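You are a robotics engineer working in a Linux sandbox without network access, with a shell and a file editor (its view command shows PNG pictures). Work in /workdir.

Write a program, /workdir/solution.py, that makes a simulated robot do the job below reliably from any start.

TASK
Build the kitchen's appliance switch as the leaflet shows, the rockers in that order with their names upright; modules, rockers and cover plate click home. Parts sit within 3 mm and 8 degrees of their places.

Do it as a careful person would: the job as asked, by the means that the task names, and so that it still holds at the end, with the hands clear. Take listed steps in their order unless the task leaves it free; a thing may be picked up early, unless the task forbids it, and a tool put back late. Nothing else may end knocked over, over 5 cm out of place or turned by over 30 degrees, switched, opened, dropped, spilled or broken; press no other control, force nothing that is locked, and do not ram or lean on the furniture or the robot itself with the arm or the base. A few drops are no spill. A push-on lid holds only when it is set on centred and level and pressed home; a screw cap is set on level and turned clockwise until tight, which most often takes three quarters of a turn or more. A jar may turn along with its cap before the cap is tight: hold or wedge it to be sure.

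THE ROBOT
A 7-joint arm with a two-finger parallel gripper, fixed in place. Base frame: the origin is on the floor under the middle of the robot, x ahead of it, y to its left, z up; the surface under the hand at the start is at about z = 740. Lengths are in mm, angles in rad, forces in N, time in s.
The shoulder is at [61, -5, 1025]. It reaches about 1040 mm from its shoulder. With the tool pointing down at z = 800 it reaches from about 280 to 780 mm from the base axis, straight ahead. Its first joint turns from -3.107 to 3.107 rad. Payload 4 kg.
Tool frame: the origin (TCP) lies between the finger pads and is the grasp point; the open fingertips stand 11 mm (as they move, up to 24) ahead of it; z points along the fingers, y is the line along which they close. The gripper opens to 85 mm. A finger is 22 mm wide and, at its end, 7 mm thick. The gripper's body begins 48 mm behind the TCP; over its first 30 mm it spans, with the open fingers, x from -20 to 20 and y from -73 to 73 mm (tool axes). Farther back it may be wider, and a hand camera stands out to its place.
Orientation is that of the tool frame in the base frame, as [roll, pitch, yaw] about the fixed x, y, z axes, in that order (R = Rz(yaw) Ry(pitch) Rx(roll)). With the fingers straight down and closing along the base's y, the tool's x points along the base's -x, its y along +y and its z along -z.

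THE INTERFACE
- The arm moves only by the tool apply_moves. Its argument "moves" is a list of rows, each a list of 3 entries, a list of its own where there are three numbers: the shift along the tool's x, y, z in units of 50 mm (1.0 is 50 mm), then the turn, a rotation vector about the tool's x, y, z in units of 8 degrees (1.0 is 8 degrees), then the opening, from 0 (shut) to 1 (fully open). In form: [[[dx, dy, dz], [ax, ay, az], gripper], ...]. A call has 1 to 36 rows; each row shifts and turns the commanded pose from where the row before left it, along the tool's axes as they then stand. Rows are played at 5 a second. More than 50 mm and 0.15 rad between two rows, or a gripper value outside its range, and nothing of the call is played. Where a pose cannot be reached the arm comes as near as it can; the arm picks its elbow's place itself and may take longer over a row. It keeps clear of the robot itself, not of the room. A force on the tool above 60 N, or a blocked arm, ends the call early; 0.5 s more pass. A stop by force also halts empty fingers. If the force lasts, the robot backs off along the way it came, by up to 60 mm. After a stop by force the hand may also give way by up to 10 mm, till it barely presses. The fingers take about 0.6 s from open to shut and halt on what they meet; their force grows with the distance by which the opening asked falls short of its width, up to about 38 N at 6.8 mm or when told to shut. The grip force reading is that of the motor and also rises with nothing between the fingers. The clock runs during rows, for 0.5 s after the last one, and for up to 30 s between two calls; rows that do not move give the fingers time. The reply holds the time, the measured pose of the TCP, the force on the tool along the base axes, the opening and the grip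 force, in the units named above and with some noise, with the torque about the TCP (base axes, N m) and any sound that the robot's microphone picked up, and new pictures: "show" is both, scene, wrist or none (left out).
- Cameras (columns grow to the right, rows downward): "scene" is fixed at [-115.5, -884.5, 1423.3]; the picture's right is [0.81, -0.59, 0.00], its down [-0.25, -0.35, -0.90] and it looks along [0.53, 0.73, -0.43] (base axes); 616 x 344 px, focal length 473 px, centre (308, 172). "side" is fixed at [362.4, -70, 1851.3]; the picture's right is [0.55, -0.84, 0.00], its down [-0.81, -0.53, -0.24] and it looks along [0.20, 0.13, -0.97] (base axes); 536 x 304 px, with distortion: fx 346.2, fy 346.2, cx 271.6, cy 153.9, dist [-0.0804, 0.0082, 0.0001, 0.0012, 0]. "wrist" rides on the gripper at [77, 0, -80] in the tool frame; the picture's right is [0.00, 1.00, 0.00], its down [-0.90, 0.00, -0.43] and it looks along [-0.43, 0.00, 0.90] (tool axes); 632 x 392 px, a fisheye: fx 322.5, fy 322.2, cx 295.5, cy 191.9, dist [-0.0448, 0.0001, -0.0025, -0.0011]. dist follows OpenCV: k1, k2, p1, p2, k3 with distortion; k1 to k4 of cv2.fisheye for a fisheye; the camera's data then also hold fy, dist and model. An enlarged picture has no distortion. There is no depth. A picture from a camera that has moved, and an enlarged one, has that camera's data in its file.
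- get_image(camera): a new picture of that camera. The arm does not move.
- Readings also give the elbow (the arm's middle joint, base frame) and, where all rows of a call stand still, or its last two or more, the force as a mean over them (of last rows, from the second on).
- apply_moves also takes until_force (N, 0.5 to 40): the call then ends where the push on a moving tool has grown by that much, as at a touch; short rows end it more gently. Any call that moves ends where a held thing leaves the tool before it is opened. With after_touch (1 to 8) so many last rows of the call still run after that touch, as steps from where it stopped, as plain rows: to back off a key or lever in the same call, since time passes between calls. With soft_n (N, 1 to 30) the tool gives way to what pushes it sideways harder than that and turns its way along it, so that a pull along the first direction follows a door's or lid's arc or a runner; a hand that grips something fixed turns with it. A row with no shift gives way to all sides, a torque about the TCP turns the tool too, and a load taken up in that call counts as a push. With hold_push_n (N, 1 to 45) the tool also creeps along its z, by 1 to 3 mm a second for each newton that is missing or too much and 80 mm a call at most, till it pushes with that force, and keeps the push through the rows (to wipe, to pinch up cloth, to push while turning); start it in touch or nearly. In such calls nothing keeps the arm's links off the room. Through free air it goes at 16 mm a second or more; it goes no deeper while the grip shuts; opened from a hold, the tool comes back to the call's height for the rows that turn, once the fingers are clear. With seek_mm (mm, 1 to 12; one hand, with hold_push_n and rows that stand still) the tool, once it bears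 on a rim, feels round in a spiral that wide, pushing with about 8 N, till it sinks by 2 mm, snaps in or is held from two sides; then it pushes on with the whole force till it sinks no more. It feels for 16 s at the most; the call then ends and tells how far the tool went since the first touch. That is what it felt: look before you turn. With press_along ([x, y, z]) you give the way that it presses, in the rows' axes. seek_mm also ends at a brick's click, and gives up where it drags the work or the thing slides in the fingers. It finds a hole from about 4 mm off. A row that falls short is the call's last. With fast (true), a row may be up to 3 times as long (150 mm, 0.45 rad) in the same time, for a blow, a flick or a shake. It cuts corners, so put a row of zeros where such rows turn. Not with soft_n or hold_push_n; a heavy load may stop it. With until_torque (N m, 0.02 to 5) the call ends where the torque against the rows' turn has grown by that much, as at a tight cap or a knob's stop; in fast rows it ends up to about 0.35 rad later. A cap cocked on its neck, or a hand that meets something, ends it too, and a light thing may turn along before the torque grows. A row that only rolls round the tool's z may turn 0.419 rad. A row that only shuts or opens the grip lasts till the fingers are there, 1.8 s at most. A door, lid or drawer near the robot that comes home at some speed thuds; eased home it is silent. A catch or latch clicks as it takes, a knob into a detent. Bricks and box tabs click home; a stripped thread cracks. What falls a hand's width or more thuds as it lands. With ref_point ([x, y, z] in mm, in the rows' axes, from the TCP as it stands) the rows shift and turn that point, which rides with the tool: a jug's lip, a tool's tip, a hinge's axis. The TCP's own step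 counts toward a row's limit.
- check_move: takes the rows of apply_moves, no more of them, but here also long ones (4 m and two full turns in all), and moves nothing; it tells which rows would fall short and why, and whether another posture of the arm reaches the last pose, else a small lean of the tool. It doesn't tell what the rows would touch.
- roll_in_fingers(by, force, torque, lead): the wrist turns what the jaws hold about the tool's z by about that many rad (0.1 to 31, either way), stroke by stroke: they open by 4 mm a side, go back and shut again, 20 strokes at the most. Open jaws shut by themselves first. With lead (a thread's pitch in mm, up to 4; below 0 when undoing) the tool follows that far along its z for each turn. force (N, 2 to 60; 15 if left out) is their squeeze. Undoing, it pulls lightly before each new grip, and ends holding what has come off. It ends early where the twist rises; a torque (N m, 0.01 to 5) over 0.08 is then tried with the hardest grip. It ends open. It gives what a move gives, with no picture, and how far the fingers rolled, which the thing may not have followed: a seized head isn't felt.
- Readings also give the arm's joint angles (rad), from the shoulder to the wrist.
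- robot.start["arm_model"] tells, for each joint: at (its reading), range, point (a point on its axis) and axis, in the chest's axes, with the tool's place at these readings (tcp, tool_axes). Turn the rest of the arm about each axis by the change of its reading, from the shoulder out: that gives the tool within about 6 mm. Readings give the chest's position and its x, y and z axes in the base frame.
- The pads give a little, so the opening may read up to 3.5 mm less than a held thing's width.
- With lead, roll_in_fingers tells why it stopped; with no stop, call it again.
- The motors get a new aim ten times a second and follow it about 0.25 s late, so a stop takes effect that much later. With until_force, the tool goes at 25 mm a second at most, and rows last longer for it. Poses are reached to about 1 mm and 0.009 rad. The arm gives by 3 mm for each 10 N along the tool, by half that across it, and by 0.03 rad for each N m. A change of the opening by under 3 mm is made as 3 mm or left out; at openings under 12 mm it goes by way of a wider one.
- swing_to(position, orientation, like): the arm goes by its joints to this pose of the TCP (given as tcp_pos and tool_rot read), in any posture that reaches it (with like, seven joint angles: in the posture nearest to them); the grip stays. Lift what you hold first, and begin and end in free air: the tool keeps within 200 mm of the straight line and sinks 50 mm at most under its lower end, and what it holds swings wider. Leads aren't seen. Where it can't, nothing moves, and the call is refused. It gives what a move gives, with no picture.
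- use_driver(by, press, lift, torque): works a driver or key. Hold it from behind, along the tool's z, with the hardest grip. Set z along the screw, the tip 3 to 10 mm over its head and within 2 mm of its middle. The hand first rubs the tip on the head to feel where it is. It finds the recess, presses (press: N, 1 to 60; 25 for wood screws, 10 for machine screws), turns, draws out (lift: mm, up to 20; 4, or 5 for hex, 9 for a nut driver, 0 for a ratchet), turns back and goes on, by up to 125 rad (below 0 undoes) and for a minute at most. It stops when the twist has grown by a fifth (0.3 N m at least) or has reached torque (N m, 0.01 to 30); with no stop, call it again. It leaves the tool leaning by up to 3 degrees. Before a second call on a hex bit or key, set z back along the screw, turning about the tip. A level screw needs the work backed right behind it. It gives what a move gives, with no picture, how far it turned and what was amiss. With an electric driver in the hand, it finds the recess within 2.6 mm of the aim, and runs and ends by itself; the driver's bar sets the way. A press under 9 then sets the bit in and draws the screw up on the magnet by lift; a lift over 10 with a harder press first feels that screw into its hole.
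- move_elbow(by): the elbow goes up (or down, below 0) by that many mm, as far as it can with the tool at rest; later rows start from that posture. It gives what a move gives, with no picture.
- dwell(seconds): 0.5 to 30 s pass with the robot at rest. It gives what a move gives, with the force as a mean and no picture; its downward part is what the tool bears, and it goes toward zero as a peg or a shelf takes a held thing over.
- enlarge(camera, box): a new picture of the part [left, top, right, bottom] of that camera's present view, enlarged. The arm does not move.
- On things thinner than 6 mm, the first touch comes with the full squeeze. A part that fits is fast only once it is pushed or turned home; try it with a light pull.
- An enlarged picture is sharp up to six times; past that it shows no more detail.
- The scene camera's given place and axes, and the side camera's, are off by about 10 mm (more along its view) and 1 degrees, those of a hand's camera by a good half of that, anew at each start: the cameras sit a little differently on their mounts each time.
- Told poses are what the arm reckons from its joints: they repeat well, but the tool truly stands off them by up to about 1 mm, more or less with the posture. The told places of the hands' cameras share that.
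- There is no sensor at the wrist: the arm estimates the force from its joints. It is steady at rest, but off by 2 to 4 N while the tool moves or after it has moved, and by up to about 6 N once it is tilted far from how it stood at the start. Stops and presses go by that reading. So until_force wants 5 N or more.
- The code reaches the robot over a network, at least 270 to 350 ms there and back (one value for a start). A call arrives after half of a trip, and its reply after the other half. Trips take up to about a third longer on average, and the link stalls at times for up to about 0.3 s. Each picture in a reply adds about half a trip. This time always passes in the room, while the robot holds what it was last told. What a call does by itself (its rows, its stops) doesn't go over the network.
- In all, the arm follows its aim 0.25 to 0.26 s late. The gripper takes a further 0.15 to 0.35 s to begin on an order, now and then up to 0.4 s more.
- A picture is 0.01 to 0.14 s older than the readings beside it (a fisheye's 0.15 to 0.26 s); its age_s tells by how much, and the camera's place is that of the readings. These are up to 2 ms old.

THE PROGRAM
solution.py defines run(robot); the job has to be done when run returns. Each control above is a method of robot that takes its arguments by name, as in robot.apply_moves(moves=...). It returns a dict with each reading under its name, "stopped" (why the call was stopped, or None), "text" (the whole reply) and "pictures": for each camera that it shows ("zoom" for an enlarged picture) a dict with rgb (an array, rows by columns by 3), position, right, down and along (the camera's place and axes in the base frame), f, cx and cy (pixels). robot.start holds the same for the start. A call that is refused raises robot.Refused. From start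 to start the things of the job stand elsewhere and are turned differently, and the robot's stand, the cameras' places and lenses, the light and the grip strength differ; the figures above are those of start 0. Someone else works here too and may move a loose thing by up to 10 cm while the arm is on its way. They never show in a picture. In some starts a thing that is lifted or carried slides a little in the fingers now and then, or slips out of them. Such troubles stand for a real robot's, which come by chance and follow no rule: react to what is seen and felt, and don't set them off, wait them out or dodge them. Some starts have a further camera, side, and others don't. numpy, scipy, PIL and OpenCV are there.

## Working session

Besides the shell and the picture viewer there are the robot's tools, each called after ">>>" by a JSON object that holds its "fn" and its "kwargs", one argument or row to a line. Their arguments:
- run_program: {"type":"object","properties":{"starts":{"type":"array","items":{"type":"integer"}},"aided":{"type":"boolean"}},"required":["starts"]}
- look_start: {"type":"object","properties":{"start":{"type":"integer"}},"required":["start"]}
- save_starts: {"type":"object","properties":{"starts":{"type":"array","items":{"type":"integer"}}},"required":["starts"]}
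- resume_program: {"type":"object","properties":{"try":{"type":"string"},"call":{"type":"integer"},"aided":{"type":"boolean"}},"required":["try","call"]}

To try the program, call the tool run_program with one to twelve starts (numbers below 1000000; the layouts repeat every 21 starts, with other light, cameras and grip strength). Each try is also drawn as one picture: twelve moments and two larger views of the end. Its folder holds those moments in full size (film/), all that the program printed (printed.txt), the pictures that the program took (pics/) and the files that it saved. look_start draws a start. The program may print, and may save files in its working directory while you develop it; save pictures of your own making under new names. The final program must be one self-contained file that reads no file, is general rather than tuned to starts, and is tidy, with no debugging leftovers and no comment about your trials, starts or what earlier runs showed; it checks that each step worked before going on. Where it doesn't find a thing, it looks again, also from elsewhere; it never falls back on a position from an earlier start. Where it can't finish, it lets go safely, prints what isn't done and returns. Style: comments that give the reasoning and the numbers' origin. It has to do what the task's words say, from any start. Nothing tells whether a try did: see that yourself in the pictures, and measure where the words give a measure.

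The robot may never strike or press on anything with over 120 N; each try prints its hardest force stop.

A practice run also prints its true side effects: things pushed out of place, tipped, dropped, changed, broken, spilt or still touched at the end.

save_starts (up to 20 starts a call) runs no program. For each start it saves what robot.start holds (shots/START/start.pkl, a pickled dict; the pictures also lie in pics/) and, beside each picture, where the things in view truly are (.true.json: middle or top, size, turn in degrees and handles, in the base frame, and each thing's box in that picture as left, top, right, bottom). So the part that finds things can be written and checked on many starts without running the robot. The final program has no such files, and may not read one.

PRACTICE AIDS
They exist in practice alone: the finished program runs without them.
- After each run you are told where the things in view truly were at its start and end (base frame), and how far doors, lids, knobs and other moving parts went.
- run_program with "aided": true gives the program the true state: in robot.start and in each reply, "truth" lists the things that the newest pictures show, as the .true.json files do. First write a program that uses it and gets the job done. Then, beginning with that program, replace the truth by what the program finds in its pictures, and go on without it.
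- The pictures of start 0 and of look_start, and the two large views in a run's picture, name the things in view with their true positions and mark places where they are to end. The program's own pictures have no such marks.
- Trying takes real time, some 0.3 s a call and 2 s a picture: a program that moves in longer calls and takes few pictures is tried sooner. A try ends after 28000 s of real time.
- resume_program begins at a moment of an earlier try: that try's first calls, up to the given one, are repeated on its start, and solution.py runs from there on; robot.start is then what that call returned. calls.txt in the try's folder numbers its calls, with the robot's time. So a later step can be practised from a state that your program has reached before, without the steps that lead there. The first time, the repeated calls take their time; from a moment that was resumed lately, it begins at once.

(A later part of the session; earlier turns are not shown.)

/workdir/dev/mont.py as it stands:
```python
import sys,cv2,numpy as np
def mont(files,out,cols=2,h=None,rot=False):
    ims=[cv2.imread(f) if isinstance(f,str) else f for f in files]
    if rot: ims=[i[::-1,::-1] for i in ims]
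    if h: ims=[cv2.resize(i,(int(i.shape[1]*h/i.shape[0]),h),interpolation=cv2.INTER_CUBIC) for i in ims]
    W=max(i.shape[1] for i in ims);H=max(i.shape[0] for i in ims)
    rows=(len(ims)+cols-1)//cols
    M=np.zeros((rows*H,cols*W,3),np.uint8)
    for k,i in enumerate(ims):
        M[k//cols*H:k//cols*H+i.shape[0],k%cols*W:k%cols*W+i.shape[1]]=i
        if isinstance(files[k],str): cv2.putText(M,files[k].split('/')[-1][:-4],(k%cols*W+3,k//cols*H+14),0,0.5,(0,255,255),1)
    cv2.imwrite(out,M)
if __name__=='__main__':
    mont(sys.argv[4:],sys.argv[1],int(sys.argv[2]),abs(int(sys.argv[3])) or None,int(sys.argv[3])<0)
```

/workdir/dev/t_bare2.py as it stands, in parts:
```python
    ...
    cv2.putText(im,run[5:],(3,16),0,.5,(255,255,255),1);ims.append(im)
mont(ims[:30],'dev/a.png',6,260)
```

>>> {"fn": "run_program", "kwargs": {
  "starts": [1012,1013,1014,1015,1016,1017,1018,1019,1020,1021,1022,1023]
}}

```text
start 1012: the program ran to its end; ended at 967 s after 539 calls; force stops 0; side effects: none; picture: runs/048_start1012/film.png
truly, at the start (base frame, mm): grid frame middle [536.0, 223.0, 744.0], turned 12.0 degrees; switch module middle [746.0, 156.0, 752.0], turned 173.0 degrees; switch module middle [518.0, 320.0, 752.0], turned 11.0 degrees; switch module middle [506.0, 488.0, 752.0], turned 103.0 degrees; switch module middle [731.0, 351.0, 752.0], turned 74.0 degrees; switch module middle [619.0, 406.0, 752.0], turned 130.0 degrees; red hob rocker middle [759.0, 82.0, 746.0], turned -88.0 degrees; orange oven rocker middle [670.0, -110.0, 746.0], turned -139.0 degrees; blue fridge rocker middle [863.0, -296.0, 746.0], turned 86.0 degrees; green washer rocker middle [791.0, -152.0, 746.0], turned -52.0 degrees; yellow hood rocker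 middle [751.0, -5.0, 746.0], turned -153.0 degrees; steel cover plate middle [440.0, 59.0, 750.0], turned 18.0 degrees
truly, at the end (base frame, mm): grid frame middle [650.0, 80.0, 796.0], turned -90.0 degrees; switch module middle [650.0, 105.0, 794.0], turned -90.0 degrees; switch module middle [650.0, 55.0, 794.0], turned 90.0 degrees; switch module middle [650.0, 30.0, 794.0], turned 90.0 degrees; switch module middle [650.0, 130.0, 794.0], turned 90.0 degrees; switch module middle [650.0, 80.0, 794.0], turned -90.0 degrees; red hob rocker middle [650.0, 130.0, 815.0], turned -90.0 degrees; orange oven rocker middle [650.0, 105.0, 815.0], turned -90.0 degrees; blue fridge rocker middle [650.0, 80.0, 815.0], turned -90.0 degrees; green washer rocker middle [650.0, 55.0, 815.0], turned -90.0 degrees; yellow hood rocker middle [650.0, 30.0, 815.0], turned -91.0 degrees; steel cover plate middle [650.0, 80.0, 802.0], turned 90.0 degrees; appliance switch leaflet middle [938.0, 103.0, 873.0], turned -92.0 degrees
Trying again: the arm did not get there (stopped in row 4: the held thing left the tool; the commanded pose is now the measured one).
Trying again: the arm did not get there (stopped in row 12: the held thing left the tool; the commanded pose is now the measured one).
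Trying again: the arm did not get there (stopped in row 1: the held thing left the tool; the commanded pose is now the measured one).
The switch is built.

start 1013: the program ran to its end; ended at 847 s after 455 calls; force stops 0; side effects: none; picture: runs/048_start1013/film.png
truly, at the start (base frame, mm): grid frame middle [501.0, 234.0, 744.0], turned -137.0 degrees; switch module middle [516.0, 359.0, 752.0], turned 90.0 degrees; switch module middle [451.0, 78.0, 752.0], turned -121.0 degrees; switch module middle [822.0, 353.0, 752.0], turned -26.0 degrees; switch module middle [735.0, 127.0, 752.0], turned 45.0 degrees; switch module middle [684.0, 384.0, 752.0], turned -88.0 degrees; red hob rocker middle [679.0, -83.0, 746.0], turned -149.0 degrees; orange oven rocker middle [688.0, -160.0, 746.0], turned -87.0 degrees; blue fridge rocker middle [712.0, -286.0, 746.0], turned 152.0 degrees; green washer rocker middle [705.0, 44.0, 746.0], turned 148.0 degrees; yellow hood rocker middle [592.0, -158.0, 746.0], turned -180.0 degrees; steel cover plate middle [413.0, -106.0, 750.0], turned 99.0 degrees
truly, at the end (base frame, mm): grid frame middle [601.0, 30.0, 796.0], turned -90.0 degrees; switch module middle [601.0, 30.0, 794.0], turned 90.0 degrees; switch module middle [601.0, 80.0, 794.0], turned 90.0 degrees; switch module middle [601.0, -20.0, 794.0], turned -90.0 degrees; switch module middle [601.0, 55.0, 794.0], turned 90.0 degrees; switch module middle [601.0, 5.0, 794.0], turned -90.0 degrees; red hob rocker middle [601.0, 80.0, 815.0], turned -90.0 degrees; orange oven rocker middle [601.0, 55.0, 815.0], turned -90.0 degrees; blue fridge rocker middle [601.0, 30.0, 815.0], turned -90.0 degrees; green washer rocker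 middle [601.0, 5.0, 815.0], turned -91.0 degrees; yellow hood rocker middle [601.0, -20.0, 815.0], turned -90.0 degrees; steel cover plate middle [600.0, 30.0, 802.0], turned 90.0 degrees; appliance switch leaflet middle [889.0, -34.0, 873.0], turned -90.0 degrees
The switch is built.

start 1014: the program ran to its end; ended at 1135 s after 619 calls; force stops 0; side effects: none; picture: runs/048_start1014/film.png
truly, at the start (base frame, mm): grid frame middle [485.0, 187.0, 744.0], turned 177.0 degrees; switch module middle [627.0, 425.0, 752.0], turned 172.0 degrees; switch module middle [943.0, 410.0, 752.0], turned 90.0 degrees; switch module middle [746.0, 226.0, 752.0], turned 163.0 degrees; switch module middle [562.0, 463.0, 752.0], turned 3.0 degrees; switch module middle [659.0, 362.0, 752.0], turned 85.0 degrees; red hob rocker middle [767.0, 97.0, 746.0], turned -92.0 degrees; orange oven rocker middle [490.0, 104.0, 746.0], turned 161.0 degrees; blue fridge rocker middle [945.0, -190.0, 746.0], turned 164.0 degrees; green washer rocker middle [767.0, -165.0, 746.0], turned -164.0 degrees; yellow hood rocker middle [733.0, -39.0, 746.0], turned -30.0 degrees; steel cover plate middle [603.0, -257.0, 750.0], turned -94.0 degrees
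truly, at the end (base frame, mm): grid frame middle [650.0, 80.0, 796.0], turned 90.0 degrees; switch module middle [650.0, 80.0, 794.0], turned 90.0 degrees; switch module middle [650.0, 30.0, 794.0], turned 90.0 degrees; switch module middle [650.0, 130.0, 794.0], turned 90.0 degrees; switch module middle [650.0, 55.0, 794.0], turned 90.0 degrees; switch module middle [650.0, 105.0, 794.0], turned 90.0 degrees; red hob rocker middle [650.0, 130.0, 815.0], turned -90.0 degrees; orange oven rocker middle [650.0, 105.0, 815.0], turned -90.0 degrees; blue fridge rocker middle [650.0, 80.0, 815.0], turned -90.0 degrees; green washer rocker middle [650.0, 55.0, 815.0], turned -91.0 degrees; yellow hood rocker middle [650.0, 30.0, 815.0], turned -90.0 degrees; steel cover plate middle [650.0, 80.0, 802.0], turned -90.0 degrees; appliance switch leaflet middle [919.0, 70.0, 873.0], turned -89.0 degrees
Trying again: the module is no longer where it was.
Trying again: the arm did not get there (stopped in row 12: the held thing left the tool; the commanded pose is now the measured one).
Trying again: the arm did not get there (stopped in row 1: the held thing left the tool; the commanded pose is now the measured one).
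Trying again: there is no free way there.
The switch is built.

start 1015: the program ran to its end; ended at 1007 s after 546 calls; force stops 0; side effects: none; picture: runs/048_start1015/film.png
truly, at the start (base frame, mm): grid frame middle [609.0, 347.0, 744.0], turned 162.0 degrees; switch module middle [422.0, 497.0, 752.0], turned -180.0 degrees; switch module middle [699.0, 201.0, 752.0], turned 104.0 degrees; switch module middle [802.0, 468.0, 752.0], turned 121.0 degrees; switch module middle [602.0, 498.0, 752.0], turned -170.0 degrees; switch module middle [689.0, 108.0, 752.0], turned -140.0 degrees; red hob rocker middle [618.0, -105.0, 746.0], turned 73.0 degrees; orange oven rocker middle [695.0, -350.0, 746.0], turned 7.0 degrees; blue fridge rocker middle [639.0, -54.0, 746.0], turned -75.0 degrees; green washer rocker middle [613.0, -294.0, 746.0], turned 20.0 degrees; yellow hood rocker middle [503.0, -255.0, 746.0], turned 31.0 degrees; steel cover plate middle [424.0, -77.0, 750.0], turned -117.0 degrees
truly, at the end (base frame, mm): grid frame middle [600.0, 80.0, 796.0], turned 90.0 degrees; switch module middle [600.0, 30.0, 794.0], turned 90.0 degrees; switch module middle [600.0, 130.0, 794.0], turned 90.0 degrees; switch module middle [600.0, 55.0, 794.0], turned 90.0 degrees; switch module middle [600.0, 80.0, 794.0], turned 90.0 degrees; switch module middle [600.0, 105.0, 794.0], turned -90.0 degrees; red hob rocker middle [600.0, 130.0, 815.0], turned -90.0 degrees; orange oven rocker middle [600.0, 105.0, 815.0], turned -90.0 degrees; blue fridge rocker middle [600.0, 80.0, 815.0], turned -90.0 degrees; green washer rocker middle [600.0, 55.0, 815.0], turned -90.0 degrees; yellow hood rocker middle [600.0, 30.0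, 815.0], turned -90.0 degrees; steel cover plate middle [600.0, 80.0, 802.0], turned -90.0 degrees; appliance switch leaflet middle [862.0, 115.0, 873.0], turned -90.0 degrees
Trying again: the arm did not get there (stopped in row 5: the held thing left the tool; the commanded pose is now the measured one).
Trying again: the module slipped out.
Trying again: the arm did not get there (stopped in row 4: the held thing left the tool; the commanded pose is now the measured one).
Trying again: the arm did not get there (stopped in row 4: the held thing left the tool; the commanded pose is now the measured one).
The switch is built.

start 1016: the program ran to its end; ended at 1149 s after 612 calls; force stops 0; side effects: none; picture: runs/048_start1016/film.png
truly, at the start (base frame, mm): grid frame middle [499.0, -534.0, 744.0], turned 161.0 degrees; switch module middle [503.0, -211.0, 752.0], turned -43.0 degrees; switch module middle [709.0, -293.0, 752.0], turned 161.0 degrees; switch module middle [639.0, -320.0, 752.0], turned 81.0 degrees; switch module middle [637.0, -391.0, 752.0], turned -84.0 degrees; switch module middle [541.0, -318.0, 752.0], turned 97.0 degrees; red hob rocker middle [472.0, 107.0, 746.0], turned 172.0 degrees; orange oven rocker middle [638.0, 26.0, 746.0], turned -169.0 degrees; blue fridge rocker middle [502.0, -23.0, 746.0], turned -56.0 degrees; green washer rocker middle [702.0, 219.0, 746.0], turned 61.0 degrees; yellow hood rocker middle [709.0, -46.0, 746.0], turned 141.0 degrees; steel cover plate middle [776.0, 92.0, 750.0], turned -47.0 degrees; appliance switch leaflet middle [316.0, -130.0, 873.0], turned 90.0 degrees
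truly, at the end (base frame, mm): grid frame middle [600.0, -130.0, 796.0], turned -90.0 degrees; switch module middle [600.0, -105.0, 794.0], turned -90.0 degrees; switch module middle [600.0, -80.0, 794.0], turned 90.0 degrees; switch module middle [601.0, -180.0, 794.0], turned 90.0 degrees; switch module middle [600.0, -130.0, 794.0], turned -90.0 degrees; switch module middle [600.0, -155.0, 794.0], turned 90.0 degrees; red hob rocker middle [601.0, -180.0, 815.0], turned 90.0 degrees; orange oven rocker middle [600.0, -155.0, 815.0], turned 91.0 degrees; blue fridge rocker middle [600.0, -130.0, 815.0], turned 90.0 degrees; green washer rocker middle [600.0, -105.0, 815.0], turned 91.0 degrees; yellow hood rocker middle [600.0, -80.0, 815.0], turned 90.0 degrees; steel cover plate middle [600.0, -130.0, 802.0], turned -90.0 degrees; appliance switch leaflet middle [316.0, -130.0, 873.0], turned 90.0 degrees
Trying again: the arm did not get there (stopped in row 18: the held thing left the tool; the commanded pose is now the measured one).
Trying again: the arm did not get there (stopped in row 11: the held thing left the tool; the commanded pose is now the measured one).
Trying again: the arm did not get there (stopped in row 1: the held thing left the tool; the commanded pose is now the measured one).
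Trying again: the module is no longer where it was.
Trying again: the arm did not get there (stopped in row 7: the held thing left the tool; the commanded pose is now the measured one).
The switch is built.

start 1017: the program ran to its end; ended at 853 s after 472 calls; force stops 0; side effects: none; picture: runs/048_start1017/film.png
truly, at the start (base frame, mm): grid frame middle [431.0, 471.0, 744.0], turned 36.0 degrees; switch module middle [706.0, 594.0, 752.0], turned 108.0 degrees; switch module middle [599.0, 402.0, 752.0], turned 75.0 degrees; switch module middle [658.0, 292.0, 752.0], turned -25.0 degrees; switch module middle [332.0, 211.0, 752.0], turned -76.0 degrees; switch module middle [606.0, 503.0, 752.0], turned -101.0 degrees; red hob rocker middle [706.0, -10.0, 746.0], turned 155.0 degrees; orange oven rocker middle [558.0, -92.0, 746.0], turned 140.0 degrees; blue fridge rocker middle [690.0, -207.0, 746.0], turned -106.0 degrees; green washer rocker middle [467.0, 63.0, 746.0], turned -29.0 degrees; yellow hood rocker middle [732.0, 141.0, 746.0], turned -149.0 degrees; steel cover plate middle [628.0, -233.0, 750.0], turned 90.0 degrees
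truly, at the end (base frame, mm): grid frame middle [600.0, 130.0, 796.0], turned -90.0 degrees; switch module middle [600.0, 80.0, 794.0], turned 90.0 degrees; switch module middle [601.0, 155.0, 794.0], turned 90.0 degrees; switch module middle [601.0, 180.0, 794.0], turned -90.0 degrees; switch module middle [600.0, 130.0, 794.0], turned -90.0 degrees; switch module middle [600.0, 105.0, 794.0], turned -90.0 degrees; red hob rocker middle [601.0, 180.0, 815.0], turned -89.0 degrees; orange oven rocker middle [601.0, 155.0, 815.0], turned -90.0 degrees; blue fridge rocker middle [600.0, 130.0, 815.0], turned -90.0 degrees; green washer rocker middle [600.0, 105.0, 815.0], turned -90.0 degrees; yellow hood rocker middle [600.0, 80.0, 815.0], turned -90.0 degrees; steel cover plate middle [600.0, 130.0, 802.0], turned 90.0 degrees; appliance switch leaflet middle [880.0, 111.0, 873.0], turned -92.0 degrees
The switch is built.

start 1018: the program ran to its end; ended at 889 s after 483 calls; force stops 0; side effects: none; picture: runs/048_start1018/film.png
truly, at the start (base frame, mm): grid frame middle [488.0, 97.0, 744.0], turned 26.0 degrees; switch module middle [681.0, 150.0, 752.0], turned 12.0 degrees; switch module middle [753.0, 189.0, 752.0], turned -72.0 degrees; switch module middle [682.0, 271.0, 752.0], turned 114.0 degrees; switch module middle [812.0, 323.0, 752.0], turned 48.0 degrees; switch module middle [770.0, 92.0, 752.0], turned -66.0 degrees; red hob rocker middle [616.0, -189.0, 746.0], turned -137.0 degrees; orange oven rocker middle [724.0, -205.0, 746.0], turned -105.0 degrees; blue fridge rocker middle [739.0, -131.0, 746.0], turned 153.0 degrees; green washer rocker middle [488.0, -65.0, 746.0], turned -56.0 degrees; yellow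 hood rocker middle [370.0, -168.0, 746.0], turned 141.0 degrees; steel cover plate middle [786.0, -382.0, 750.0], turned -171.0 degrees
truly, at the end (base frame, mm): grid frame middle [650.0, -21.0, 796.0], turned 90.0 degrees; switch module middle [650.0, -46.0, 794.0], turned -90.0 degrees; switch module middle [650.0, 4.0, 794.0], turned -90.0 degrees; switch module middle [650.0, -21.0, 794.0], turned 90.0 degrees; switch module middle [650.0, -71.0, 794.0], turned 90.0 degrees; switch module middle [650.0, 29.0, 794.0], turned -90.0 degrees; red hob rocker middle [650.0, 29.0, 815.0], turned -90.0 degrees; orange oven rocker middle [650.0, 4.0, 815.0], turned -90.0 degrees; blue fridge rocker middle [650.0, -21.0, 815.0], turned -90.0 degrees; green washer rocker middle [650.0, -46.0, 815.0], turned -90.0 degrees; yellow hood rocker middle [650.0, -71.0, 815.0], turned -90.0 degrees; steel cover plate middle [650.0, -20.0, 802.0], turned -90.0 degrees; appliance switch leaflet middle [935.0, 1.0, 873.0], turned -87.0 degrees
The switch is built.

start 1019: the program ran to its end; ended at 1331 s after 695 calls; force stops 0; side effects: none; picture: runs/048_start1019/film.png
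truly, at the start (base frame, mm): grid frame middle [484.0, 512.0, 744.0], turned -104.0 degrees; switch module middle [524.0, 349.0, 752.0], turned -48.0 degrees; switch module middle [472.0, 115.0, 752.0], turned 79.0 degrees; switch module middle [539.0, 188.0, 752.0], turned 1.0 degrees; switch module middle [700.0, 453.0, 752.0], turned 128.0 degrees; switch module middle [751.0, 560.0, 752.0], turned 159.0 degrees; red hob rocker middle [701.0, -89.0, 746.0], turned 88.0 degrees; orange oven rocker middle [415.0, -30.0, 746.0], turned 118.0 degrees; blue fridge rocker middle [790.0, -257.0, 746.0], turned -155.0 degrees; green washer rocker middle [534.0, 71.0, 746.0], turned -20.0 degrees; yellow hood rocker middle [639.0, -83.0, 746.0], turned 171.0 degrees; steel cover plate middle [585.0, -266.0, 750.0], turned 9.0 degrees
truly, at the end (base frame, mm): grid frame middle [650.0, 130.0, 796.0], turned -90.0 degrees; switch module middle [650.0, 155.0, 794.0], turned 90.0 degrees; switch module middle [650.0, 180.0, 794.0], turned 90.0 degrees; switch module middle [650.0, 130.0, 794.0], turned 90.0 degrees; switch module middle [650.0, 105.0, 794.0], turned 90.0 degrees; switch module middle [650.0, 80.0, 794.0], turned 90.0 degrees; red hob rocker middle [650.0, 180.0, 815.0], turned -90.0 degrees; orange oven rocker middle [650.0, 155.0, 815.0], turned -90.0 degrees; blue fridge rocker middle [650.0, 130.0, 815.0], turned -90.0 degrees; green washer rocker middle [650.0, 105.0, 815.0], turned -90.0 degrees; yellow hood rocker middle [650.0, 80.0, 815.0], turned -90.0 degrees; steel cover plate middle [650.0, 130.0, 802.0], turned -90.0 degrees; appliance switch leaflet middle [899.0, 73.0, 873.0], turned -89.0 degrees
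Trying again: the arm did not get there (stopped in row 8: the held thing left the tool; the commanded pose is now the measured one).
Trying again: the arm did not get there (stopped in row 1: the held thing left the tool; the commanded pose is now the measured one).
Trying again: the arm did not get there (stopped in row 1: the held thing left the tool; the commanded pose is now the measured one).
Trying again: the arm did not get there (stopped in row 5: the held thing left the tool; the commanded pose is now the measured one).
Trying again: the arm did not get there (stopped in row 6: the held thing left the tool; the commanded pose is now the measured one).
Trying again: the arm did not get there (stopped in row 12: the held thing left the tool; the commanded pose is now the measured one).
The switch is built.

start 1020: the program ran to its end; ended at 918 s after 493 calls; force stops 0; side effects: none; picture: runs/048_start1020/film.png
truly, at the start (base frame, mm): grid frame middle [512.0, 320.0, 744.0], turned -49.0 degrees; switch module middle [633.0, 546.0, 752.0], turned -43.0 degrees; switch module middle [807.0, 568.0, 752.0], turned -110.0 degrees; switch module middle [478.0, 536.0, 752.0], turned 126.0 degrees; switch module middle [769.0, 134.0, 752.0], turned -65.0 degrees; switch module middle [724.0, 321.0, 752.0], turned -3.0 degrees; red hob rocker middle [540.0, 84.0, 746.0], turned -41.0 degrees; orange oven rocker middle [664.0, 311.0, 746.0], turned 65.0 degrees; blue fridge rocker middle [786.0, 1.0, 746.0], turned -59.0 degrees; green washer rocker middle [610.0, -141.0, 746.0], turned -176.0 degrees; yellow hood rocker middle [650.0, -84.0, 746.0], turned 92.0 degrees; steel cover plate middle [801.0, -166.0, 750.0], turned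 150.0 degrees
truly, at the end (base frame, mm): grid frame middle [651.0, 130.0, 796.0], turned -90.0 degrees; switch module middle [651.0, 130.0, 794.0], turned -90.0 degrees; switch module middle [650.0, 80.0, 794.0], turned -90.0 degrees; switch module middle [650.0, 105.0, 794.0], turned 90.0 degrees; switch module middle [651.0, 180.0, 794.0], turned -90.0 degrees; switch module middle [651.0, 155.0, 794.0], turned -90.0 degrees; red hob rocker middle [651.0, 180.0, 815.0], turned -90.0 degrees; orange oven rocker middle [651.0, 155.0, 815.0], turned -90.0 degrees; blue fridge rocker middle [651.0, 130.0, 815.0], turned -90.0 degrees; green washer rocker middle [650.0, 105.0, 815.0], turned -90.0 degrees; yellow hood rocker middle [650.0, 80.0, 815.0], turned -90.0 degrees; steel cover plate middle [650.0, 130.0, 802.0], turned -90.0 degrees; appliance switch leaflet middle [942.0, 145.0, 873.0], turned -90.0 degrees
The switch is built.

start 1021: the program ran to its end; ended at 1009 s after 544 calls; force stops 0; side effects: none; picture: runs/048_start1021/film.png
truly, at the start (base frame, mm): grid frame middle [651.0, -349.0, 744.0], turned 35.0 degrees; switch module middle [518.0, 86.0, 752.0], turned 95.0 degrees; switch module middle [577.0, -58.0, 752.0], turned 8.0 degrees; switch module middle [429.0, -212.0, 752.0], turned -22.0 degrees; switch module middle [834.0, -2.0, 752.0], turned -11.0 degrees; switch module middle [505.0, -81.0, 752.0], turned 35.0 degrees; red hob rocker middle [539.0, 385.0, 746.0], turned -116.0 degrees; orange oven rocker middle [569.0, 229.0, 746.0], turned 10.0 degrees; blue fridge rocker middle [668.0, 338.0, 746.0], turned -30.0 degrees; green washer rocker middle [556.0, 461.0, 746.0], turned 25.0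 degrees; yellow hood rocker middle [726.0, 404.0, 746.0], turned 153.0 degrees; steel cover plate middle [823.0, 228.0, 750.0], turned 89.0 degrees; appliance switch leaflet middle [359.0, 116.0, 873.0], turned 89.0 degrees
truly, at the end (base frame, mm): grid frame middle [650.0, 121.0, 796.0], turned 90.0 degrees; switch module middle [650.0, 71.0, 794.0], turned 90.0 degrees; switch module middle [650.0, 146.0, 794.0], turned -90.0 degrees; switch module middle [650.0, 171.0, 794.0], turned -90.0 degrees; switch module middle [650.0, 96.0, 794.0], turned 90.0 degrees; switch module middle [650.0, 121.0, 794.0], turned 90.0 degrees; red hob rocker middle [650.0, 71.0, 815.0], turned 91.0 degrees; orange oven rocker middle [650.0, 96.0, 815.0], turned 90.0 degrees; blue fridge rocker middle [650.0, 121.0, 815.0], turned 90.0 degrees; green washer rocker middle [650.0, 146.0, 815.0], turned 90.0 degrees; yellow hood rocker middle [650.0, 171.0, 815.0], turned 91.0 degrees; steel cover plate middle [650.0, 120.0, 802.0], turned 90.0 degrees; appliance switch leaflet middle [359.0, 116.0, 873.0], turned 89.0 degrees
Trying again: the arm did not get there (stopped in row 18: the held thing left the tool; the commanded pose is now the measured one).
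The switch is built.

start 1022: the program ran to its end; ended at 851 s after 461 calls; force stops 0; side effects: none; picture: runs/048_start1022/film.png
truly, at the start (base frame, mm): grid frame middle [709.0, -179.0, 744.0], turned 83.0 degrees; switch module middle [837.0, -120.0, 752.0], turned 102.0 degrees; switch module middle [531.0, -207.0, 752.0], turned -174.0 degrees; switch module middle [501.0, -121.0, 752.0], turned 100.0 degrees; switch module middle [452.0, -305.0, 752.0], turned 141.0 degrees; switch module middle [540.0, -369.0, 752.0], turned -41.0 degrees; red hob rocker middle [736.0, 66.0, 746.0], turned -38.0 degrees; orange oven rocker middle [634.0, 349.0, 746.0], turned 75.0 degrees; blue fridge rocker middle [372.0, 413.0, 746.0], turned 35.0 degrees; green washer rocker middle [452.0, 207.0, 746.0], turned -43.0 degrees; yellow hood rocker middle [510.0, 118.0, 746.0], turned 31.0 degrees; steel cover plate middle [590.0, 243.0, 750.0], turned -166.0 degrees; appliance switch leaflet middle [308.0, 48.0, 873.0], turned 88.0 degrees
truly, at the end (base frame, mm): grid frame middle [600.0, 70.0, 796.0], turned 90.0 degrees; switch module middle [600.0, 70.0, 794.0], turned 90.0 degrees; switch module middle [600.0, 45.0, 794.0], turned -90.0 degrees; switch module middle [601.0, 20.0, 794.0], turned 90.0 degrees; switch module middle [600.0, 95.0, 794.0], turned -90.0 degrees; switch module middle [600.0, 120.0, 794.0], turned 90.0 degrees; red hob rocker middle [601.0, 20.0, 815.0], turned 91.0 degrees; orange oven rocker middle [600.0, 45.0, 815.0], turned 90.0 degrees; blue fridge rocker middle [600.0, 70.0, 815.0], turned 90.0 degrees; green washer rocker middle [600.0, 95.0, 815.0], turned 90.0 degrees; yellow hood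 rocker middle [600.0, 120.0, 815.0], turned 90.0 degrees; steel cover plate middle [600.0, 70.0, 802.0], turned 90.0 degrees; appliance switch leaflet middle [308.0, 48.0, 873.0], turned 88.0 degrees
The switch is built.

start 1023: the program ran to its end; ended at 865 s after 490 calls; force stops 0; side effects: none; picture: runs/048_start1023/film.png
truly, at the start (base frame, mm): grid frame middle [533.0, 517.0, 744.0], turned -13.0 degrees; switch module middle [804.0, 390.0, 752.0], turned -27.0 degrees; switch module middle [679.0, 620.0, 752.0], turned 169.0 degrees; switch module middle [490.0, 419.0, 752.0], turned 121.0 degrees; switch module middle [686.0, 428.0, 752.0], turned -76.0 degrees; switch module middle [429.0, 239.0, 752.0], turned 27.0 degrees; red hob rocker middle [704.0, 149.0, 746.0], turned 48.0 degrees; orange oven rocker middle [604.0, -212.0, 746.0], turned 55.0 degrees; blue fridge rocker middle [462.0, -1.0, 746.0], turned -42.0 degrees; green washer rocker middle [552.0, -135.0, 746.0], turned 89.0 degrees; yellow hood rocker middle [664.0, -125.0, 746.0], turned 160.0 degrees; steel cover plate middle [424.0, 122.0, 750.0], turned -31.0 degrees
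truly, at the end (base frame, mm): grid frame middle [601.0, 180.0, 796.0], turned -90.0 degrees; switch module middle [601.0, 180.0, 794.0], turned -90.0 degrees; switch module middle [601.0, 130.0, 794.0], turned 90.0 degrees; switch module middle [601.0, 230.0, 794.0], turned 90.0 degrees; switch module middle [601.0, 205.0, 794.0], turned -90.0 degrees; switch module middle [601.0, 155.0, 794.0], turned -90.0 degrees; red hob rocker middle [601.0, 230.0, 815.0], turned -90.0 degrees; orange oven rocker middle [601.0, 205.0, 815.0], turned -90.0 degrees; blue fridge rocker middle [601.0, 180.0, 815.0], turned -90.0 degrees; green washer rocker middle [601.0, 155.0, 815.0], turned -90.0 degrees; yellow hood rocker middle [601.0, 130.0, 815.0], turned -90.0 degrees; steel cover plate middle [600.0, 180.0, 802.0], turned -90.0 degrees; appliance switch leaflet middle [868.0, 102.0, 873.0], turned -91.0 degrees
Trying again: the fingers did not close on the blue rocker.
The switch is built.
```

```bash
cd /workdir && cat > dev/ends.py <<'E'
import sys,glob,cv2,numpy as np;sys.path.insert(0,'dev')
from mont import mont
ims=[]
for run in sorted(glob.glob(f'runs/{sys.argv[1]}_*')):
    f=sorted(glob.glob(run+'/pics/*_zoom.png'),key=lambda f:int(f.split('/')[-1].split('_')[0]))[-1]
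    im=cv2.imread(f);h=im.shape[0];im=im[h//4:3*h//4].copy();cv2.putText(im,run[-4:],(5,28),0,.9,(0,255,255),2);ims.append(im)
mont(ims,'dev/a.png',3,520)
E
python dev/ends.py 048; grep -c snap runs/048_*/calls.txt | head -3
```

```text
runs/048_start1012/calls.txt:0
runs/048_start1013/calls.txt:0
runs/048_start1014/calls.txt:0
```

View /workdir/dev/a.png

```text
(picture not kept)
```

View /workdir/runs/048_start1019/film.png

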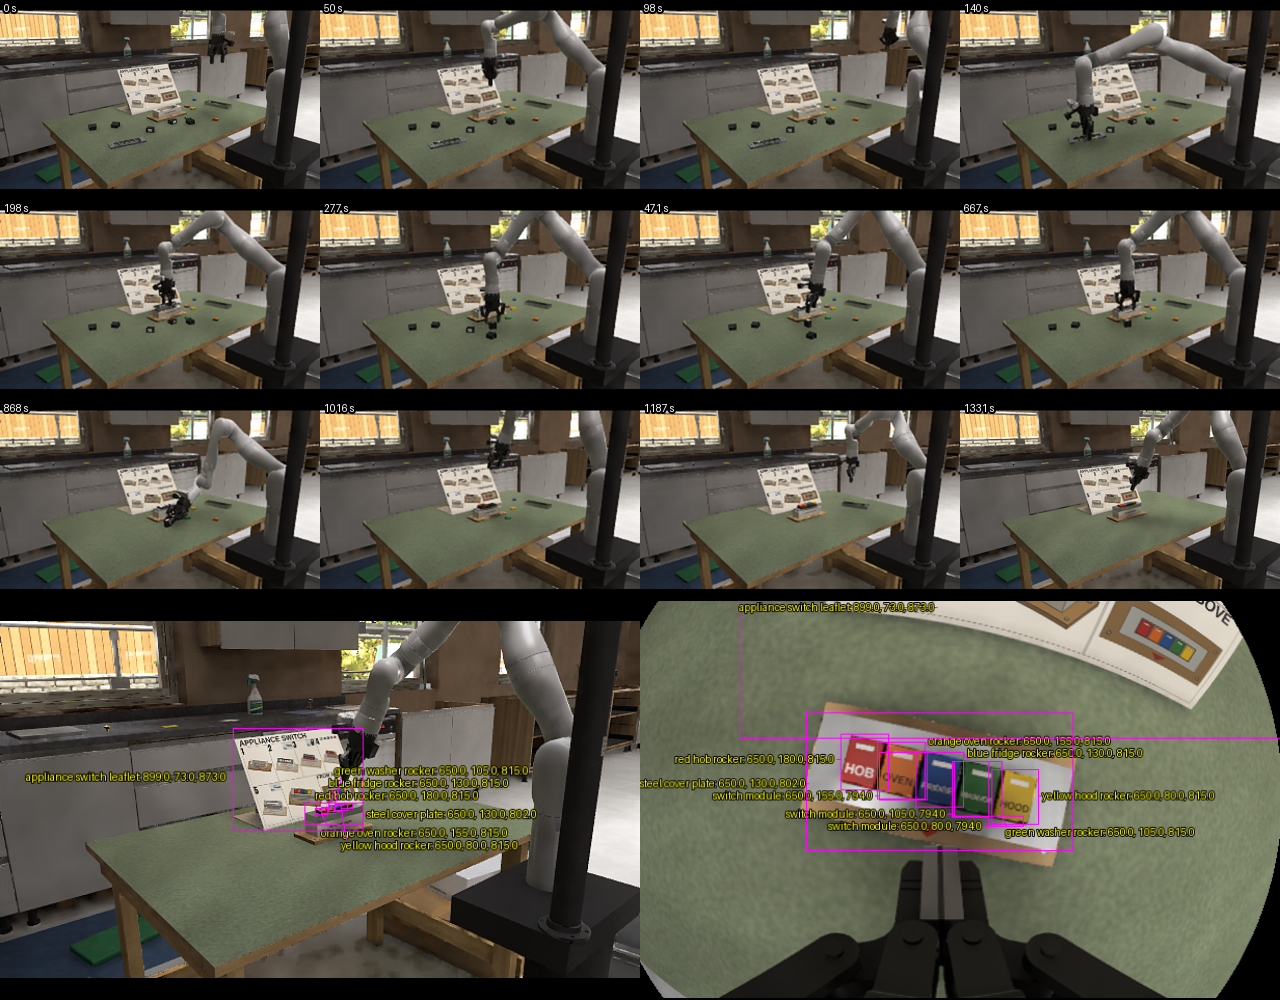

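>>> {"fn": "run_program", "kwargs": {
  "starts": [1024,1025,1026,1027,1028,1029,1030,1031,1032]
}}

```text
start 1024: the program ran to its end; ended at 887 s after 476 calls; force stops 0; side effects: none; picture: runs/049_start1024/film.png
truly, at the start (base frame, mm): grid frame middle [719.0, -185.0, 744.0], turned -85.0 degrees; switch module middle [553.0, -497.0, 752.0], turned -110.0 degrees; switch module middle [491.0, -380.0, 752.0], turned 0.0 degrees; switch module middle [479.0, -94.0, 752.0], turned 180.0 degrees; switch module middle [724.0, -340.0, 752.0], turned -8.0 degrees; switch module middle [551.0, -215.0, 752.0], turned 94.0 degrees; red hob rocker middle [502.0, 113.0, 746.0], turned 76.0 degrees; orange oven rocker middle [466.0, -21.0, 746.0], turned -53.0 degrees; blue fridge rocker middle [608.0, 168.0, 746.0], turned -3.0 degrees; green washer rocker middle [516.0, 363.0, 746.0], turned 71.0 degrees; yellow hood rocker middle [572.0, 118.0, 746.0], turned 98.0 degrees; steel cover plate middle [733.0, 103.0, 750.0], turned -22.0 degrees; appliance switch leaflet middle [322.0, -18.0, 873.0], turned 89.0 degrees
truly, at the end (base frame, mm): grid frame middle [601.0, -30.0, 796.0], turned -90.0 degrees; switch module middle [600.0, 20.0, 794.0], turned -90.0 degrees; switch module middle [600.0, -5.0, 794.0], turned 90.0 degrees; switch module middle [601.0, -30.0, 794.0], turned -90.0 degrees; switch module middle [601.0, -55.0, 794.0], turned 90.0 degrees; switch module middle [601.0, -80.0, 794.0], turned 90.0 degrees; red hob rocker middle [601.0, -80.0, 815.0], turned 90.0 degrees; orange oven rocker middle [601.0, -55.0, 815.0], turned 90.0 degrees; blue fridge rocker middle [601.0, -30.0, 815.0], turned 90.0 degrees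; green washer rocker middle [600.0, -5.0, 815.0], turned 90.0 degrees; yellow hood rocker middle [600.0, 20.0, 815.0], turned 90.0 degrees; steel cover plate middle [600.0, -30.0, 802.0], turned -90.0 degrees; appliance switch leaflet middle [322.0, -18.0, 873.0], turned 89.0 degrees
Trying again: the arm did not get there (stopped in row 6: the held thing left the tool; the commanded pose is now the measured one).
The switch is built.

start 1025: the program ran to its end; ended at 965 s after 510 calls; force stops 0; side effects: none; picture: runs/049_start1025/film.png
truly, at the start (base frame, mm): grid frame middle [686.0, -276.0, 744.0], turned 106.0 degrees; switch module middle [801.0, -75.0, 752.0], turned 120.0 degrees; switch module middle [561.0, -328.0, 752.0], turned -137.0 degrees; switch module middle [384.0, -201.0, 752.0], turned -124.0 degrees; switch module middle [415.0, -320.0, 752.0], turned 112.0 degrees; switch module middle [532.0, -133.0, 752.0], turned -72.0 degrees; red hob rocker middle [736.0, 95.0, 746.0], turned -156.0 degrees; orange oven rocker middle [638.0, 479.0, 746.0], turned 55.0 degrees; blue fridge rocker middle [562.0, 242.0, 746.0], turned 16.0 degrees; green washer rocker middle [464.0, 341.0, 746.0], turned 134.0 degrees; yellow hood rocker middle [477.0, 134.0, 746.0], turned -49.0 degrees; steel cover plate middle [805.0, 231.0, 750.0], turned 75.0 degrees; appliance switch leaflet middle [304.0, 73.0, 873.0], turned 90.0 degrees
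truly, at the end (base frame, mm): grid frame middle [600.0, 71.0, 796.0], turned 90.0 degrees; switch module middle [600.0, 46.0, 794.0], turned 90.0 degrees; switch module middle [600.0, 96.0, 794.0], turned -90.0 degrees; switch module middle [600.0, 71.0, 794.0], turned -90.0 degrees; switch module middle [600.0, 121.0, 794.0], turned 90.0 degrees; switch module middle [600.0, 21.0, 794.0], turned -90.0 degrees; red hob rocker middle [600.0, 21.0, 815.0], turned 90.0 degrees; orange oven rocker middle [600.0, 46.0, 815.0], turned 90.0 degrees; blue fridge rocker middle [600.0, 71.0, 815.0], turned 89.0 degrees; green washer rocker middle [600.0, 96.0, 815.0], turned 90.0 degrees; yellow hood rocker middle [600.0, 121.0, 815.0], turned 90.0 degrees; steel cover plate middle [600.0, 70.0, 802.0], turned 90.0 degrees; appliance switch leaflet middle [304.0, 73.0, 873.0], turned 90.0 degrees
Trying again: the module is no longer where it was.
The switch is built.

start 1026: the program ran to its end; ended at 1004 s after 562 calls; force stops 0; side effects: none; picture: runs/049_start1026/film.png
truly, at the start (base frame, mm): grid frame middle [615.0, -95.0, 744.0], turned -91.0 degrees; switch module middle [697.0, -14.0, 752.0], turned -176.0 degrees; switch module middle [722.0, 115.0, 752.0], turned -51.0 degrees; switch module middle [522.0, -82.0, 752.0], turned -68.0 degrees; switch module middle [456.0, -246.0, 752.0], turned 167.0 degrees; switch module middle [519.0, 86.0, 752.0], turned 168.0 degrees; red hob rocker middle [416.0, 385.0, 746.0], turned 7.0 degrees; orange oven rocker middle [587.0, 555.0, 746.0], turned -127.0 degrees; blue fridge rocker middle [792.0, 362.0, 746.0], turned 163.0 degrees; green washer rocker middle [738.0, 271.0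, 746.0], turned -77.0 degrees; yellow hood rocker middle [730.0, 430.0, 746.0], turned 32.0 degrees; steel cover plate middle [500.0, 486.0, 750.0], turned 97.0 degrees; appliance switch leaflet middle [347.0, 120.0, 873.0], turned 85.0 degrees
truly, at the end (base frame, mm): grid frame middle [600.0, 170.0, 796.0], turned -90.0 degrees; switch module middle [600.0, 195.0, 794.0], turned -90.0 degrees; switch module middle [600.0, 120.0, 794.0], turned -90.0 degrees; switch module middle [600.0, 145.0, 794.0], turned -90.0 degrees; switch module middle [600.0, 220.0, 794.0], turned -90.0 degrees; switch module middle [600.0, 170.0, 794.0], turned 90.0 degrees; red hob rocker middle [600.0, 120.0, 815.0], turned 90.0 degrees; orange oven rocker middle [600.0, 145.0, 815.0], turned 90.0 degrees; blue fridge rocker middle [600.0, 170.0, 815.0], turned 90.0 degrees; green washer rocker middle [600.0, 195.0, 815.0], turned 89.0 degrees; yellow hood rocker middle [600.0, 220.0, 815.0], turned 90.0 degrees; steel cover plate middle [600.0, 170.0, 802.0], turned 90.0 degrees; appliance switch leaflet middle [347.0, 120.0, 873.0], turned 85.0 degrees
The switch is built.

start 1027: the program ran to its end; ended at 953 s after 542 calls; force stops 0; side effects: none; picture: runs/049_start1027/film.png
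truly, at the start (base frame, mm): grid frame middle [496.0, 348.0, 744.0], turned -87.0 degrees; switch module middle [476.0, 511.0, 752.0], turned -170.0 degrees; switch module middle [531.0, 199.0, 752.0], turned 55.0 degrees; switch module middle [605.0, 318.0, 752.0], turned 64.0 degrees; switch module middle [725.0, 137.0, 752.0], turned -135.0 degrees; switch module middle [708.0, 216.0, 752.0], turned 45.0 degrees; red hob rocker middle [678.0, -48.0, 746.0], turned 171.0 degrees; orange oven rocker middle [560.0, -204.0, 746.0], turned -93.0 degrees; blue fridge rocker middle [476.0, -111.0, 746.0], turned -137.0 degrees; green washer rocker middle [653.0, -273.0, 746.0], turned -43.0 degrees; yellow hood rocker middle [709.0, 6.0, 746.0], turned -138.0 degrees; steel cover plate middle [459.0, 69.0, 750.0], turned -50.0 degrees
truly, at the end (base frame, mm): grid frame middle [600.0, 80.0, 796.0], turned -90.0 degrees; switch module middle [600.0, 30.0, 794.0], turned 90.0 degrees; switch module middle [600.0, 80.0, 794.0], turned 90.0 degrees; switch module middle [600.0, 105.0, 794.0], turned 90.0 degrees; switch module middle [600.0, 55.0, 794.0], turned -89.0 degrees; switch module middle [600.0, 130.0, 794.0], turned 90.0 degrees; red hob rocker middle [600.0, 130.0, 815.0], turned -90.0 degrees; orange oven rocker middle [600.0, 105.0, 815.0], turned -90.0 degrees; blue fridge rocker middle [600.0, 80.0, 815.0], turned -90.0 degrees; green washer rocker middle [600.0, 55.0, 815.0], turned -89.0 degrees; yellow hood rocker middle [600.0, 30.0, 815.0], turned -90.0 degrees; steel cover plate middle [600.0, 80.0, 802.0], turned -90.0 degrees; appliance switch leaflet middle [896.0, 70.0, 873.0], turned -90.0 degrees
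Trying again: the frame does not go in.
The switch is built.

start 1028: the program ran to its end; ended at 1057 s after 559 calls; force stops 0; side effects: none; picture: runs/049_start1028/film.png
truly, at the start (base frame, mm): grid frame middle [451.0, 547.0, 744.0], turned 136.0 degrees; switch module middle [713.0, 319.0, 752.0], turned 157.0 degrees; switch module middle [450.0, 240.0, 752.0], turned 147.0 degrees; switch module middle [740.0, 219.0, 752.0], turned 39.0 degrees; switch module middle [488.0, 388.0, 752.0], turned 76.0 degrees; switch module middle [649.0, 395.0, 752.0], turned 48.0 degrees; red hob rocker middle [659.0, -237.0, 746.0], turned -31.0 degrees; orange oven rocker middle [573.0, 14.0, 746.0], turned -160.0 degrees; blue fridge rocker middle [758.0, -195.0, 746.0], turned -95.0 degrees; green washer rocker middle [725.0, -2.0, 746.0], turned -123.0 degrees; yellow hood rocker middle [509.0, 23.0, 746.0], turned 122.0 degrees; steel cover plate middle [519.0, -82.0, 750.0], turned 161.0 degrees
truly, at the end (base frame, mm): grid frame middle [600.0, 180.0, 796.0], turned 90.0 degrees; switch module middle [600.0, 205.0, 794.0], turned 90.0 degrees; switch module middle [600.0, 130.0, 794.0], turned 90.0 degrees; switch module middle [600.0, 230.0, 794.0], turned 90.0 degrees; switch module middle [600.0, 155.0, 794.0], turned 90.0 degrees; switch module middle [600.0, 180.0, 794.0], turned 90.0 degrees; red hob rocker middle [600.0, 230.0, 815.0], turned -89.0 degrees; orange oven rocker middle [600.0, 205.0, 815.0], turned -89.0 degrees; blue fridge rocker middle [600.0, 180.0, 815.0], turned -90.0 degrees; green washer rocker middle [600.0, 155.0, 815.0], turned -90.0 degrees; yellow hood rocker middle [600.0, 130.0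, 815.0], turned -90.0 degrees; steel cover plate middle [600.0, 180.0, 802.0], turned -90.0 degrees; appliance switch leaflet middle [890.0, 168.0, 873.0], turned -90.0 degrees
Trying again: the arm did not get there (stopped in row 15: the held thing left the tool; the commanded pose is now the measured one).
The switch is built.

start 1029: the program ran to its end; ended at 1033 s after 543 calls; force stops 0; side effects: none; picture: runs/049_start1029/film.png
truly, at the start (base frame, mm): grid frame middle [480.0, 233.0, 744.0], turned -173.0 degrees; switch module middle [573.0, 418.0, 752.0], turned -108.0 degrees; switch module middle [878.0, 377.0, 752.0], turned -47.0 degrees; switch module middle [653.0, 314.0, 752.0], turned -33.0 degrees; switch module middle [748.0, 222.0, 752.0], turned -82.0 degrees; switch module middle [714.0, 569.0, 752.0], turned -51.0 degrees; red hob rocker middle [598.0, -104.0, 746.0], turned 101.0 degrees; orange oven rocker middle [555.0, 52.0, 746.0], turned 160.0 degrees; blue fridge rocker middle [681.0, -341.0, 746.0], turned -13.0 degrees; green washer rocker middle [480.0, 13.0, 746.0], turned 112.0 degrees; yellow hood rocker middle [795.0, 103.0, 746.0], turned -156.0 degrees; steel cover plate middle [623.0, -169.0, 750.0], turned 2.0 degrees
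truly, at the end (base frame, mm): grid frame middle [651.0, 79.0, 796.0], turned 90.0 degrees; switch module middle [651.0, 79.0, 794.0], turned -90.0 degrees; switch module middle [651.0, 54.0, 794.0], turned -90.0 degrees; switch module middle [651.0, 129.0, 794.0], turned -90.0 degrees; switch module middle [651.0, 104.0, 794.0], turned -90.0 degrees; switch module middle [651.0, 29.0, 794.0], turned -90.0 degrees; red hob rocker middle [651.0, 129.0, 815.0], turned -90.0 degrees; orange oven rocker middle [651.0, 104.0, 815.0], turned -90.0 degrees; blue fridge rocker middle [651.0, 79.0, 815.0], turned -90.0 degrees; green washer rocker middle [651.0, 54.0, 815.0], turned -91.0 degrees; yellow hood rocker middle [651.0, 29.0, 815.0], turned -90.0 degrees; steel cover plate middle [650.0, 80.0, 802.0], turned 90.0 degrees; appliance switch leaflet middle [942.0, 89.0, 873.0], turned -89.0 degrees
Trying again: the arm did not get there (stopped in row 6: the held thing left the tool; the commanded pose is now the measured one).
Trying again: the arm did not get there (stopped in row 7: the held thing left the tool; the commanded pose is now the measured one).
Trying again: the arm did not get there (stopped in row 5: the held thing left the tool; the commanded pose is now the measured one).
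The switch is built.

start 1030: the program ran to its end; ended at 1037 s after 559 calls; force stops 0; side effects: none; picture: runs/049_start1030/film.png
truly, at the start (base frame, mm): grid frame middle [819.0, -1.0, 744.0], turned -94.0 degrees; switch module middle [460.0, 76.0, 752.0], turned 40.0 degrees; switch module middle [544.0, -92.0, 752.0], turned -124.0 degrees; switch module middle [486.0, 318.0, 752.0], turned 81.0 degrees; switch module middle [558.0, -11.0, 752.0], turned -29.0 degrees; switch module middle [481.0, 158.0, 752.0], turned 36.0 degrees; red hob rocker middle [523.0, 419.0, 746.0], turned -10.0 degrees; orange oven rocker middle [468.0, 528.0, 746.0], turned -34.0 degrees; blue fridge rocker middle [742.0, 286.0, 746.0], turned -155.0 degrees; green washer rocker middle [285.0, 548.0, 746.0], turned -25.0 degrees; yellow hood rocker middle [475.0, 599.0, 746.0], turned 86.0 degrees; steel cover plate middle [698.0, 525.0, 750.0], turned -80.0 degrees; appliance switch leaflet middle [308.0, 251.0, 873.0], turned 91.0 degrees
truly, at the end (base frame, mm): grid frame middle [600.0, 270.0, 796.0], turned -90.0 degrees; switch module middle [600.0, 270.0, 794.0], turned 90.0 degrees; switch module middle [600.0, 320.0, 794.0], turned -90.0 degrees; switch module middle [600.0, 220.0, 794.0], turned 90.0 degrees; switch module middle [600.0, 295.0, 794.0], turned 90.0 degrees; switch module middle [600.0, 245.0, 794.0], turned 90.0 degrees; red hob rocker middle [600.0, 220.0, 815.0], turned 90.0 degrees; orange oven rocker middle [600.0, 245.0, 815.0], turned 90.0 degrees; blue fridge rocker middle [600.0, 270.0, 815.0], turned 90.0 degrees; green washer rocker middle [600.0, 295.0, 815.0], turned 90.0 degrees; yellow hood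 rocker middle [600.0, 320.0, 815.0], turned 90.0 degrees; steel cover plate middle [600.0, 270.0, 802.0], turned -90.0 degrees; appliance switch leaflet middle [308.0, 251.0, 873.0], turned 91.0 degrees
Trying again: the module is no longer where it was.
The switch is built.

start 1031: the program ran to its end; ended at 1002 s after 540 calls; force stops 0; side effects: none; picture: runs/049_start1031/film.png
truly, at the start (base frame, mm): grid frame middle [95.0, -584.0, 744.0], turned 40.0 degrees; switch module middle [557.0, -602.0, 752.0], turned 28.0 degrees; switch module middle [416.0, -641.0, 752.0], turned 24.0 degrees; switch module middle [355.0, -576.0, 752.0], turned 40.0 degrees; switch module middle [535.0, -695.0, 752.0], turned 126.0 degrees; switch module middle [373.0, -510.0, 752.0], turned 21.0 degrees; red hob rocker middle [634.0, -137.0, 746.0], turned 173.0 degrees; orange oven rocker middle [457.0, -355.0, 746.0], turned -37.0 degrees; blue fridge rocker middle [613.0, -277.0, 746.0], turned 112.0 degrees; green washer rocker middle [696.0, -31.0, 746.0], turned 132.0 degrees; yellow hood rocker middle [646.0, -333.0, 746.0], turned 152.0 degrees; steel cover plate middle [753.0, -450.0, 750.0], turned 129.0 degrees; appliance switch leaflet middle [309.0, -294.0, 873.0], turned 48.0 degrees
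truly, at the end (base frame, mm): grid frame middle [545.0, -446.0, 796.0], turned 45.0 degrees; switch module middle [563.0, -428.0, 794.0], turned 45.0 degrees; switch module middle [545.0, -446.0, 794.0], turned 45.0 degrees; switch module middle [527.0, -463.0, 794.0], turned 45.0 degrees; switch module middle [580.0, -410.0, 794.0], turned 45.0 degrees; switch module middle [510.0, -481.0, 794.0], turned 45.0 degrees; red hob rocker middle [510.0, -481.0, 815.0], turned 45.0 degrees; orange oven rocker middle [527.0, -463.0, 815.0], turned 45.0 degrees; blue fridge rocker middle [545.0, -446.0, 815.0], turned 45.0 degrees; green washer rocker middle [563.0, -428.0, 815.0], turned 45.0 degrees; yellow hood rocker middle [580.0, -410.0, 815.0], turned 45.0 degrees; steel cover plate middle [544.0, -446.0, 802.0], turned 45.0 degrees; appliance switch leaflet middle [309.0, -294.0, 873.0], turned 48.0 degrees
Trying again: the arm did not get there (stopped in row 7: the held thing left the tool; the commanded pose is now the measured one).
The switch is built.

start 1032: the program ran to its end; ended at 996 s after 534 calls; force stops 0; side effects: none; picture: runs/049_start1032/film.png
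truly, at the start (base frame, mm): grid frame middle [465.0, 97.0, 744.0], turned -97.0 degrees; switch module middle [750.0, 482.0, 752.0], turned 137.0 degrees; switch module middle [694.0, 213.0, 752.0], turned -152.0 degrees; switch module middle [779.0, 147.0, 752.0], turned 166.0 degrees; switch module middle [607.0, 266.0, 752.0], turned 18.0 degrees; switch module middle [748.0, 14.0, 752.0], turned -157.0 degrees; red hob rocker middle [781.0, -204.0, 746.0], turned 124.0 degrees; orange oven rocker middle [693.0, -330.0, 746.0], turned -106.0 degrees; blue fridge rocker middle [732.0, -114.0, 746.0], turned -88.0 degrees; green washer rocker middle [636.0, -180.0, 746.0], turned 115.0 degrees; yellow hood rocker middle [498.0, -95.0, 746.0], turned 49.0 degrees; steel cover plate middle [476.0, -210.0, 750.0], turned -5.0 degrees
truly, at the end (base frame, mm): grid frame middle [650.0, 30.0, 796.0], turned -90.0 degrees; switch module middle [650.0, -20.0, 794.0], turned 90.0 degrees; switch module middle [650.0, 30.0, 794.0], turned -90.0 degrees; switch module middle [650.0, 55.0, 794.0], turned 90.0 degrees; switch module middle [650.0, 5.0, 794.0], turned -90.0 degrees; switch module middle [650.0, 80.0, 794.0], turned -90.0 degrees; red hob rocker middle [650.0, 80.0, 815.0], turned -90.0 degrees; orange oven rocker middle [650.0, 55.0, 815.0], turned -90.0 degrees; blue fridge rocker middle [650.0, 30.0, 815.0], turned -90.0 degrees; green washer rocker middle [650.0, 5.0, 815.0], turned -90.0 degrees; yellow hood rocker middle [650.0, -20.0, 815.0], turned -90.0 degrees; steel cover plate middle [650.0, 30.0, 802.0], turned 90.0 degrees; appliance switch leaflet middle [925.0, 89.0, 873.0], turned -88.0 degrees
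The switch is built.
```

```bash
cd /workdir && md5sum solution.py runs/048_start1012/solution.py runs/049_start1032/solution.py && grep -c -i -E 'harness|pickle|truth' solution.py; for p in 'left the tool|slipped out' 'no longer where|did not close' 'does not go in' 'no free way' 'switch is built'; do echo "$p: $(cat runs/04[89]_*/printed.txt | grep -c -E "$p") in $(grep -l -E "$p" runs/04[89]_*/printed.txt | wc -l) tries"; done; sed -i 's/3,520/3,400/' dev/ends.py; python dev/ends.py 049; python -c "
import cv2;im=cv2.imread('dev/a.png');cv2.imwrite('dev/a.png',cv2.resize(im,None,fx=1300/im.shape[1],fy=1300/im.shape[1],interpolation=cv2.INTER_AREA))"
```

```text
13edae447d61eb6db37f51f55d36626b  solution.py
13edae447d61eb6db37f51f55d36626b  runs/048_start1012/solution.py
13edae447d61eb6db37f51f55d36626b  runs/049_start1032/solution.py
0
left the tool|slipped out: 26 in 10 tries
no longer where|did not close: 5 in 5 tries
does not go in: 1 in 1 tries
no free way: 1 in 1 tries
switch is built: 21 in 21 tries
```

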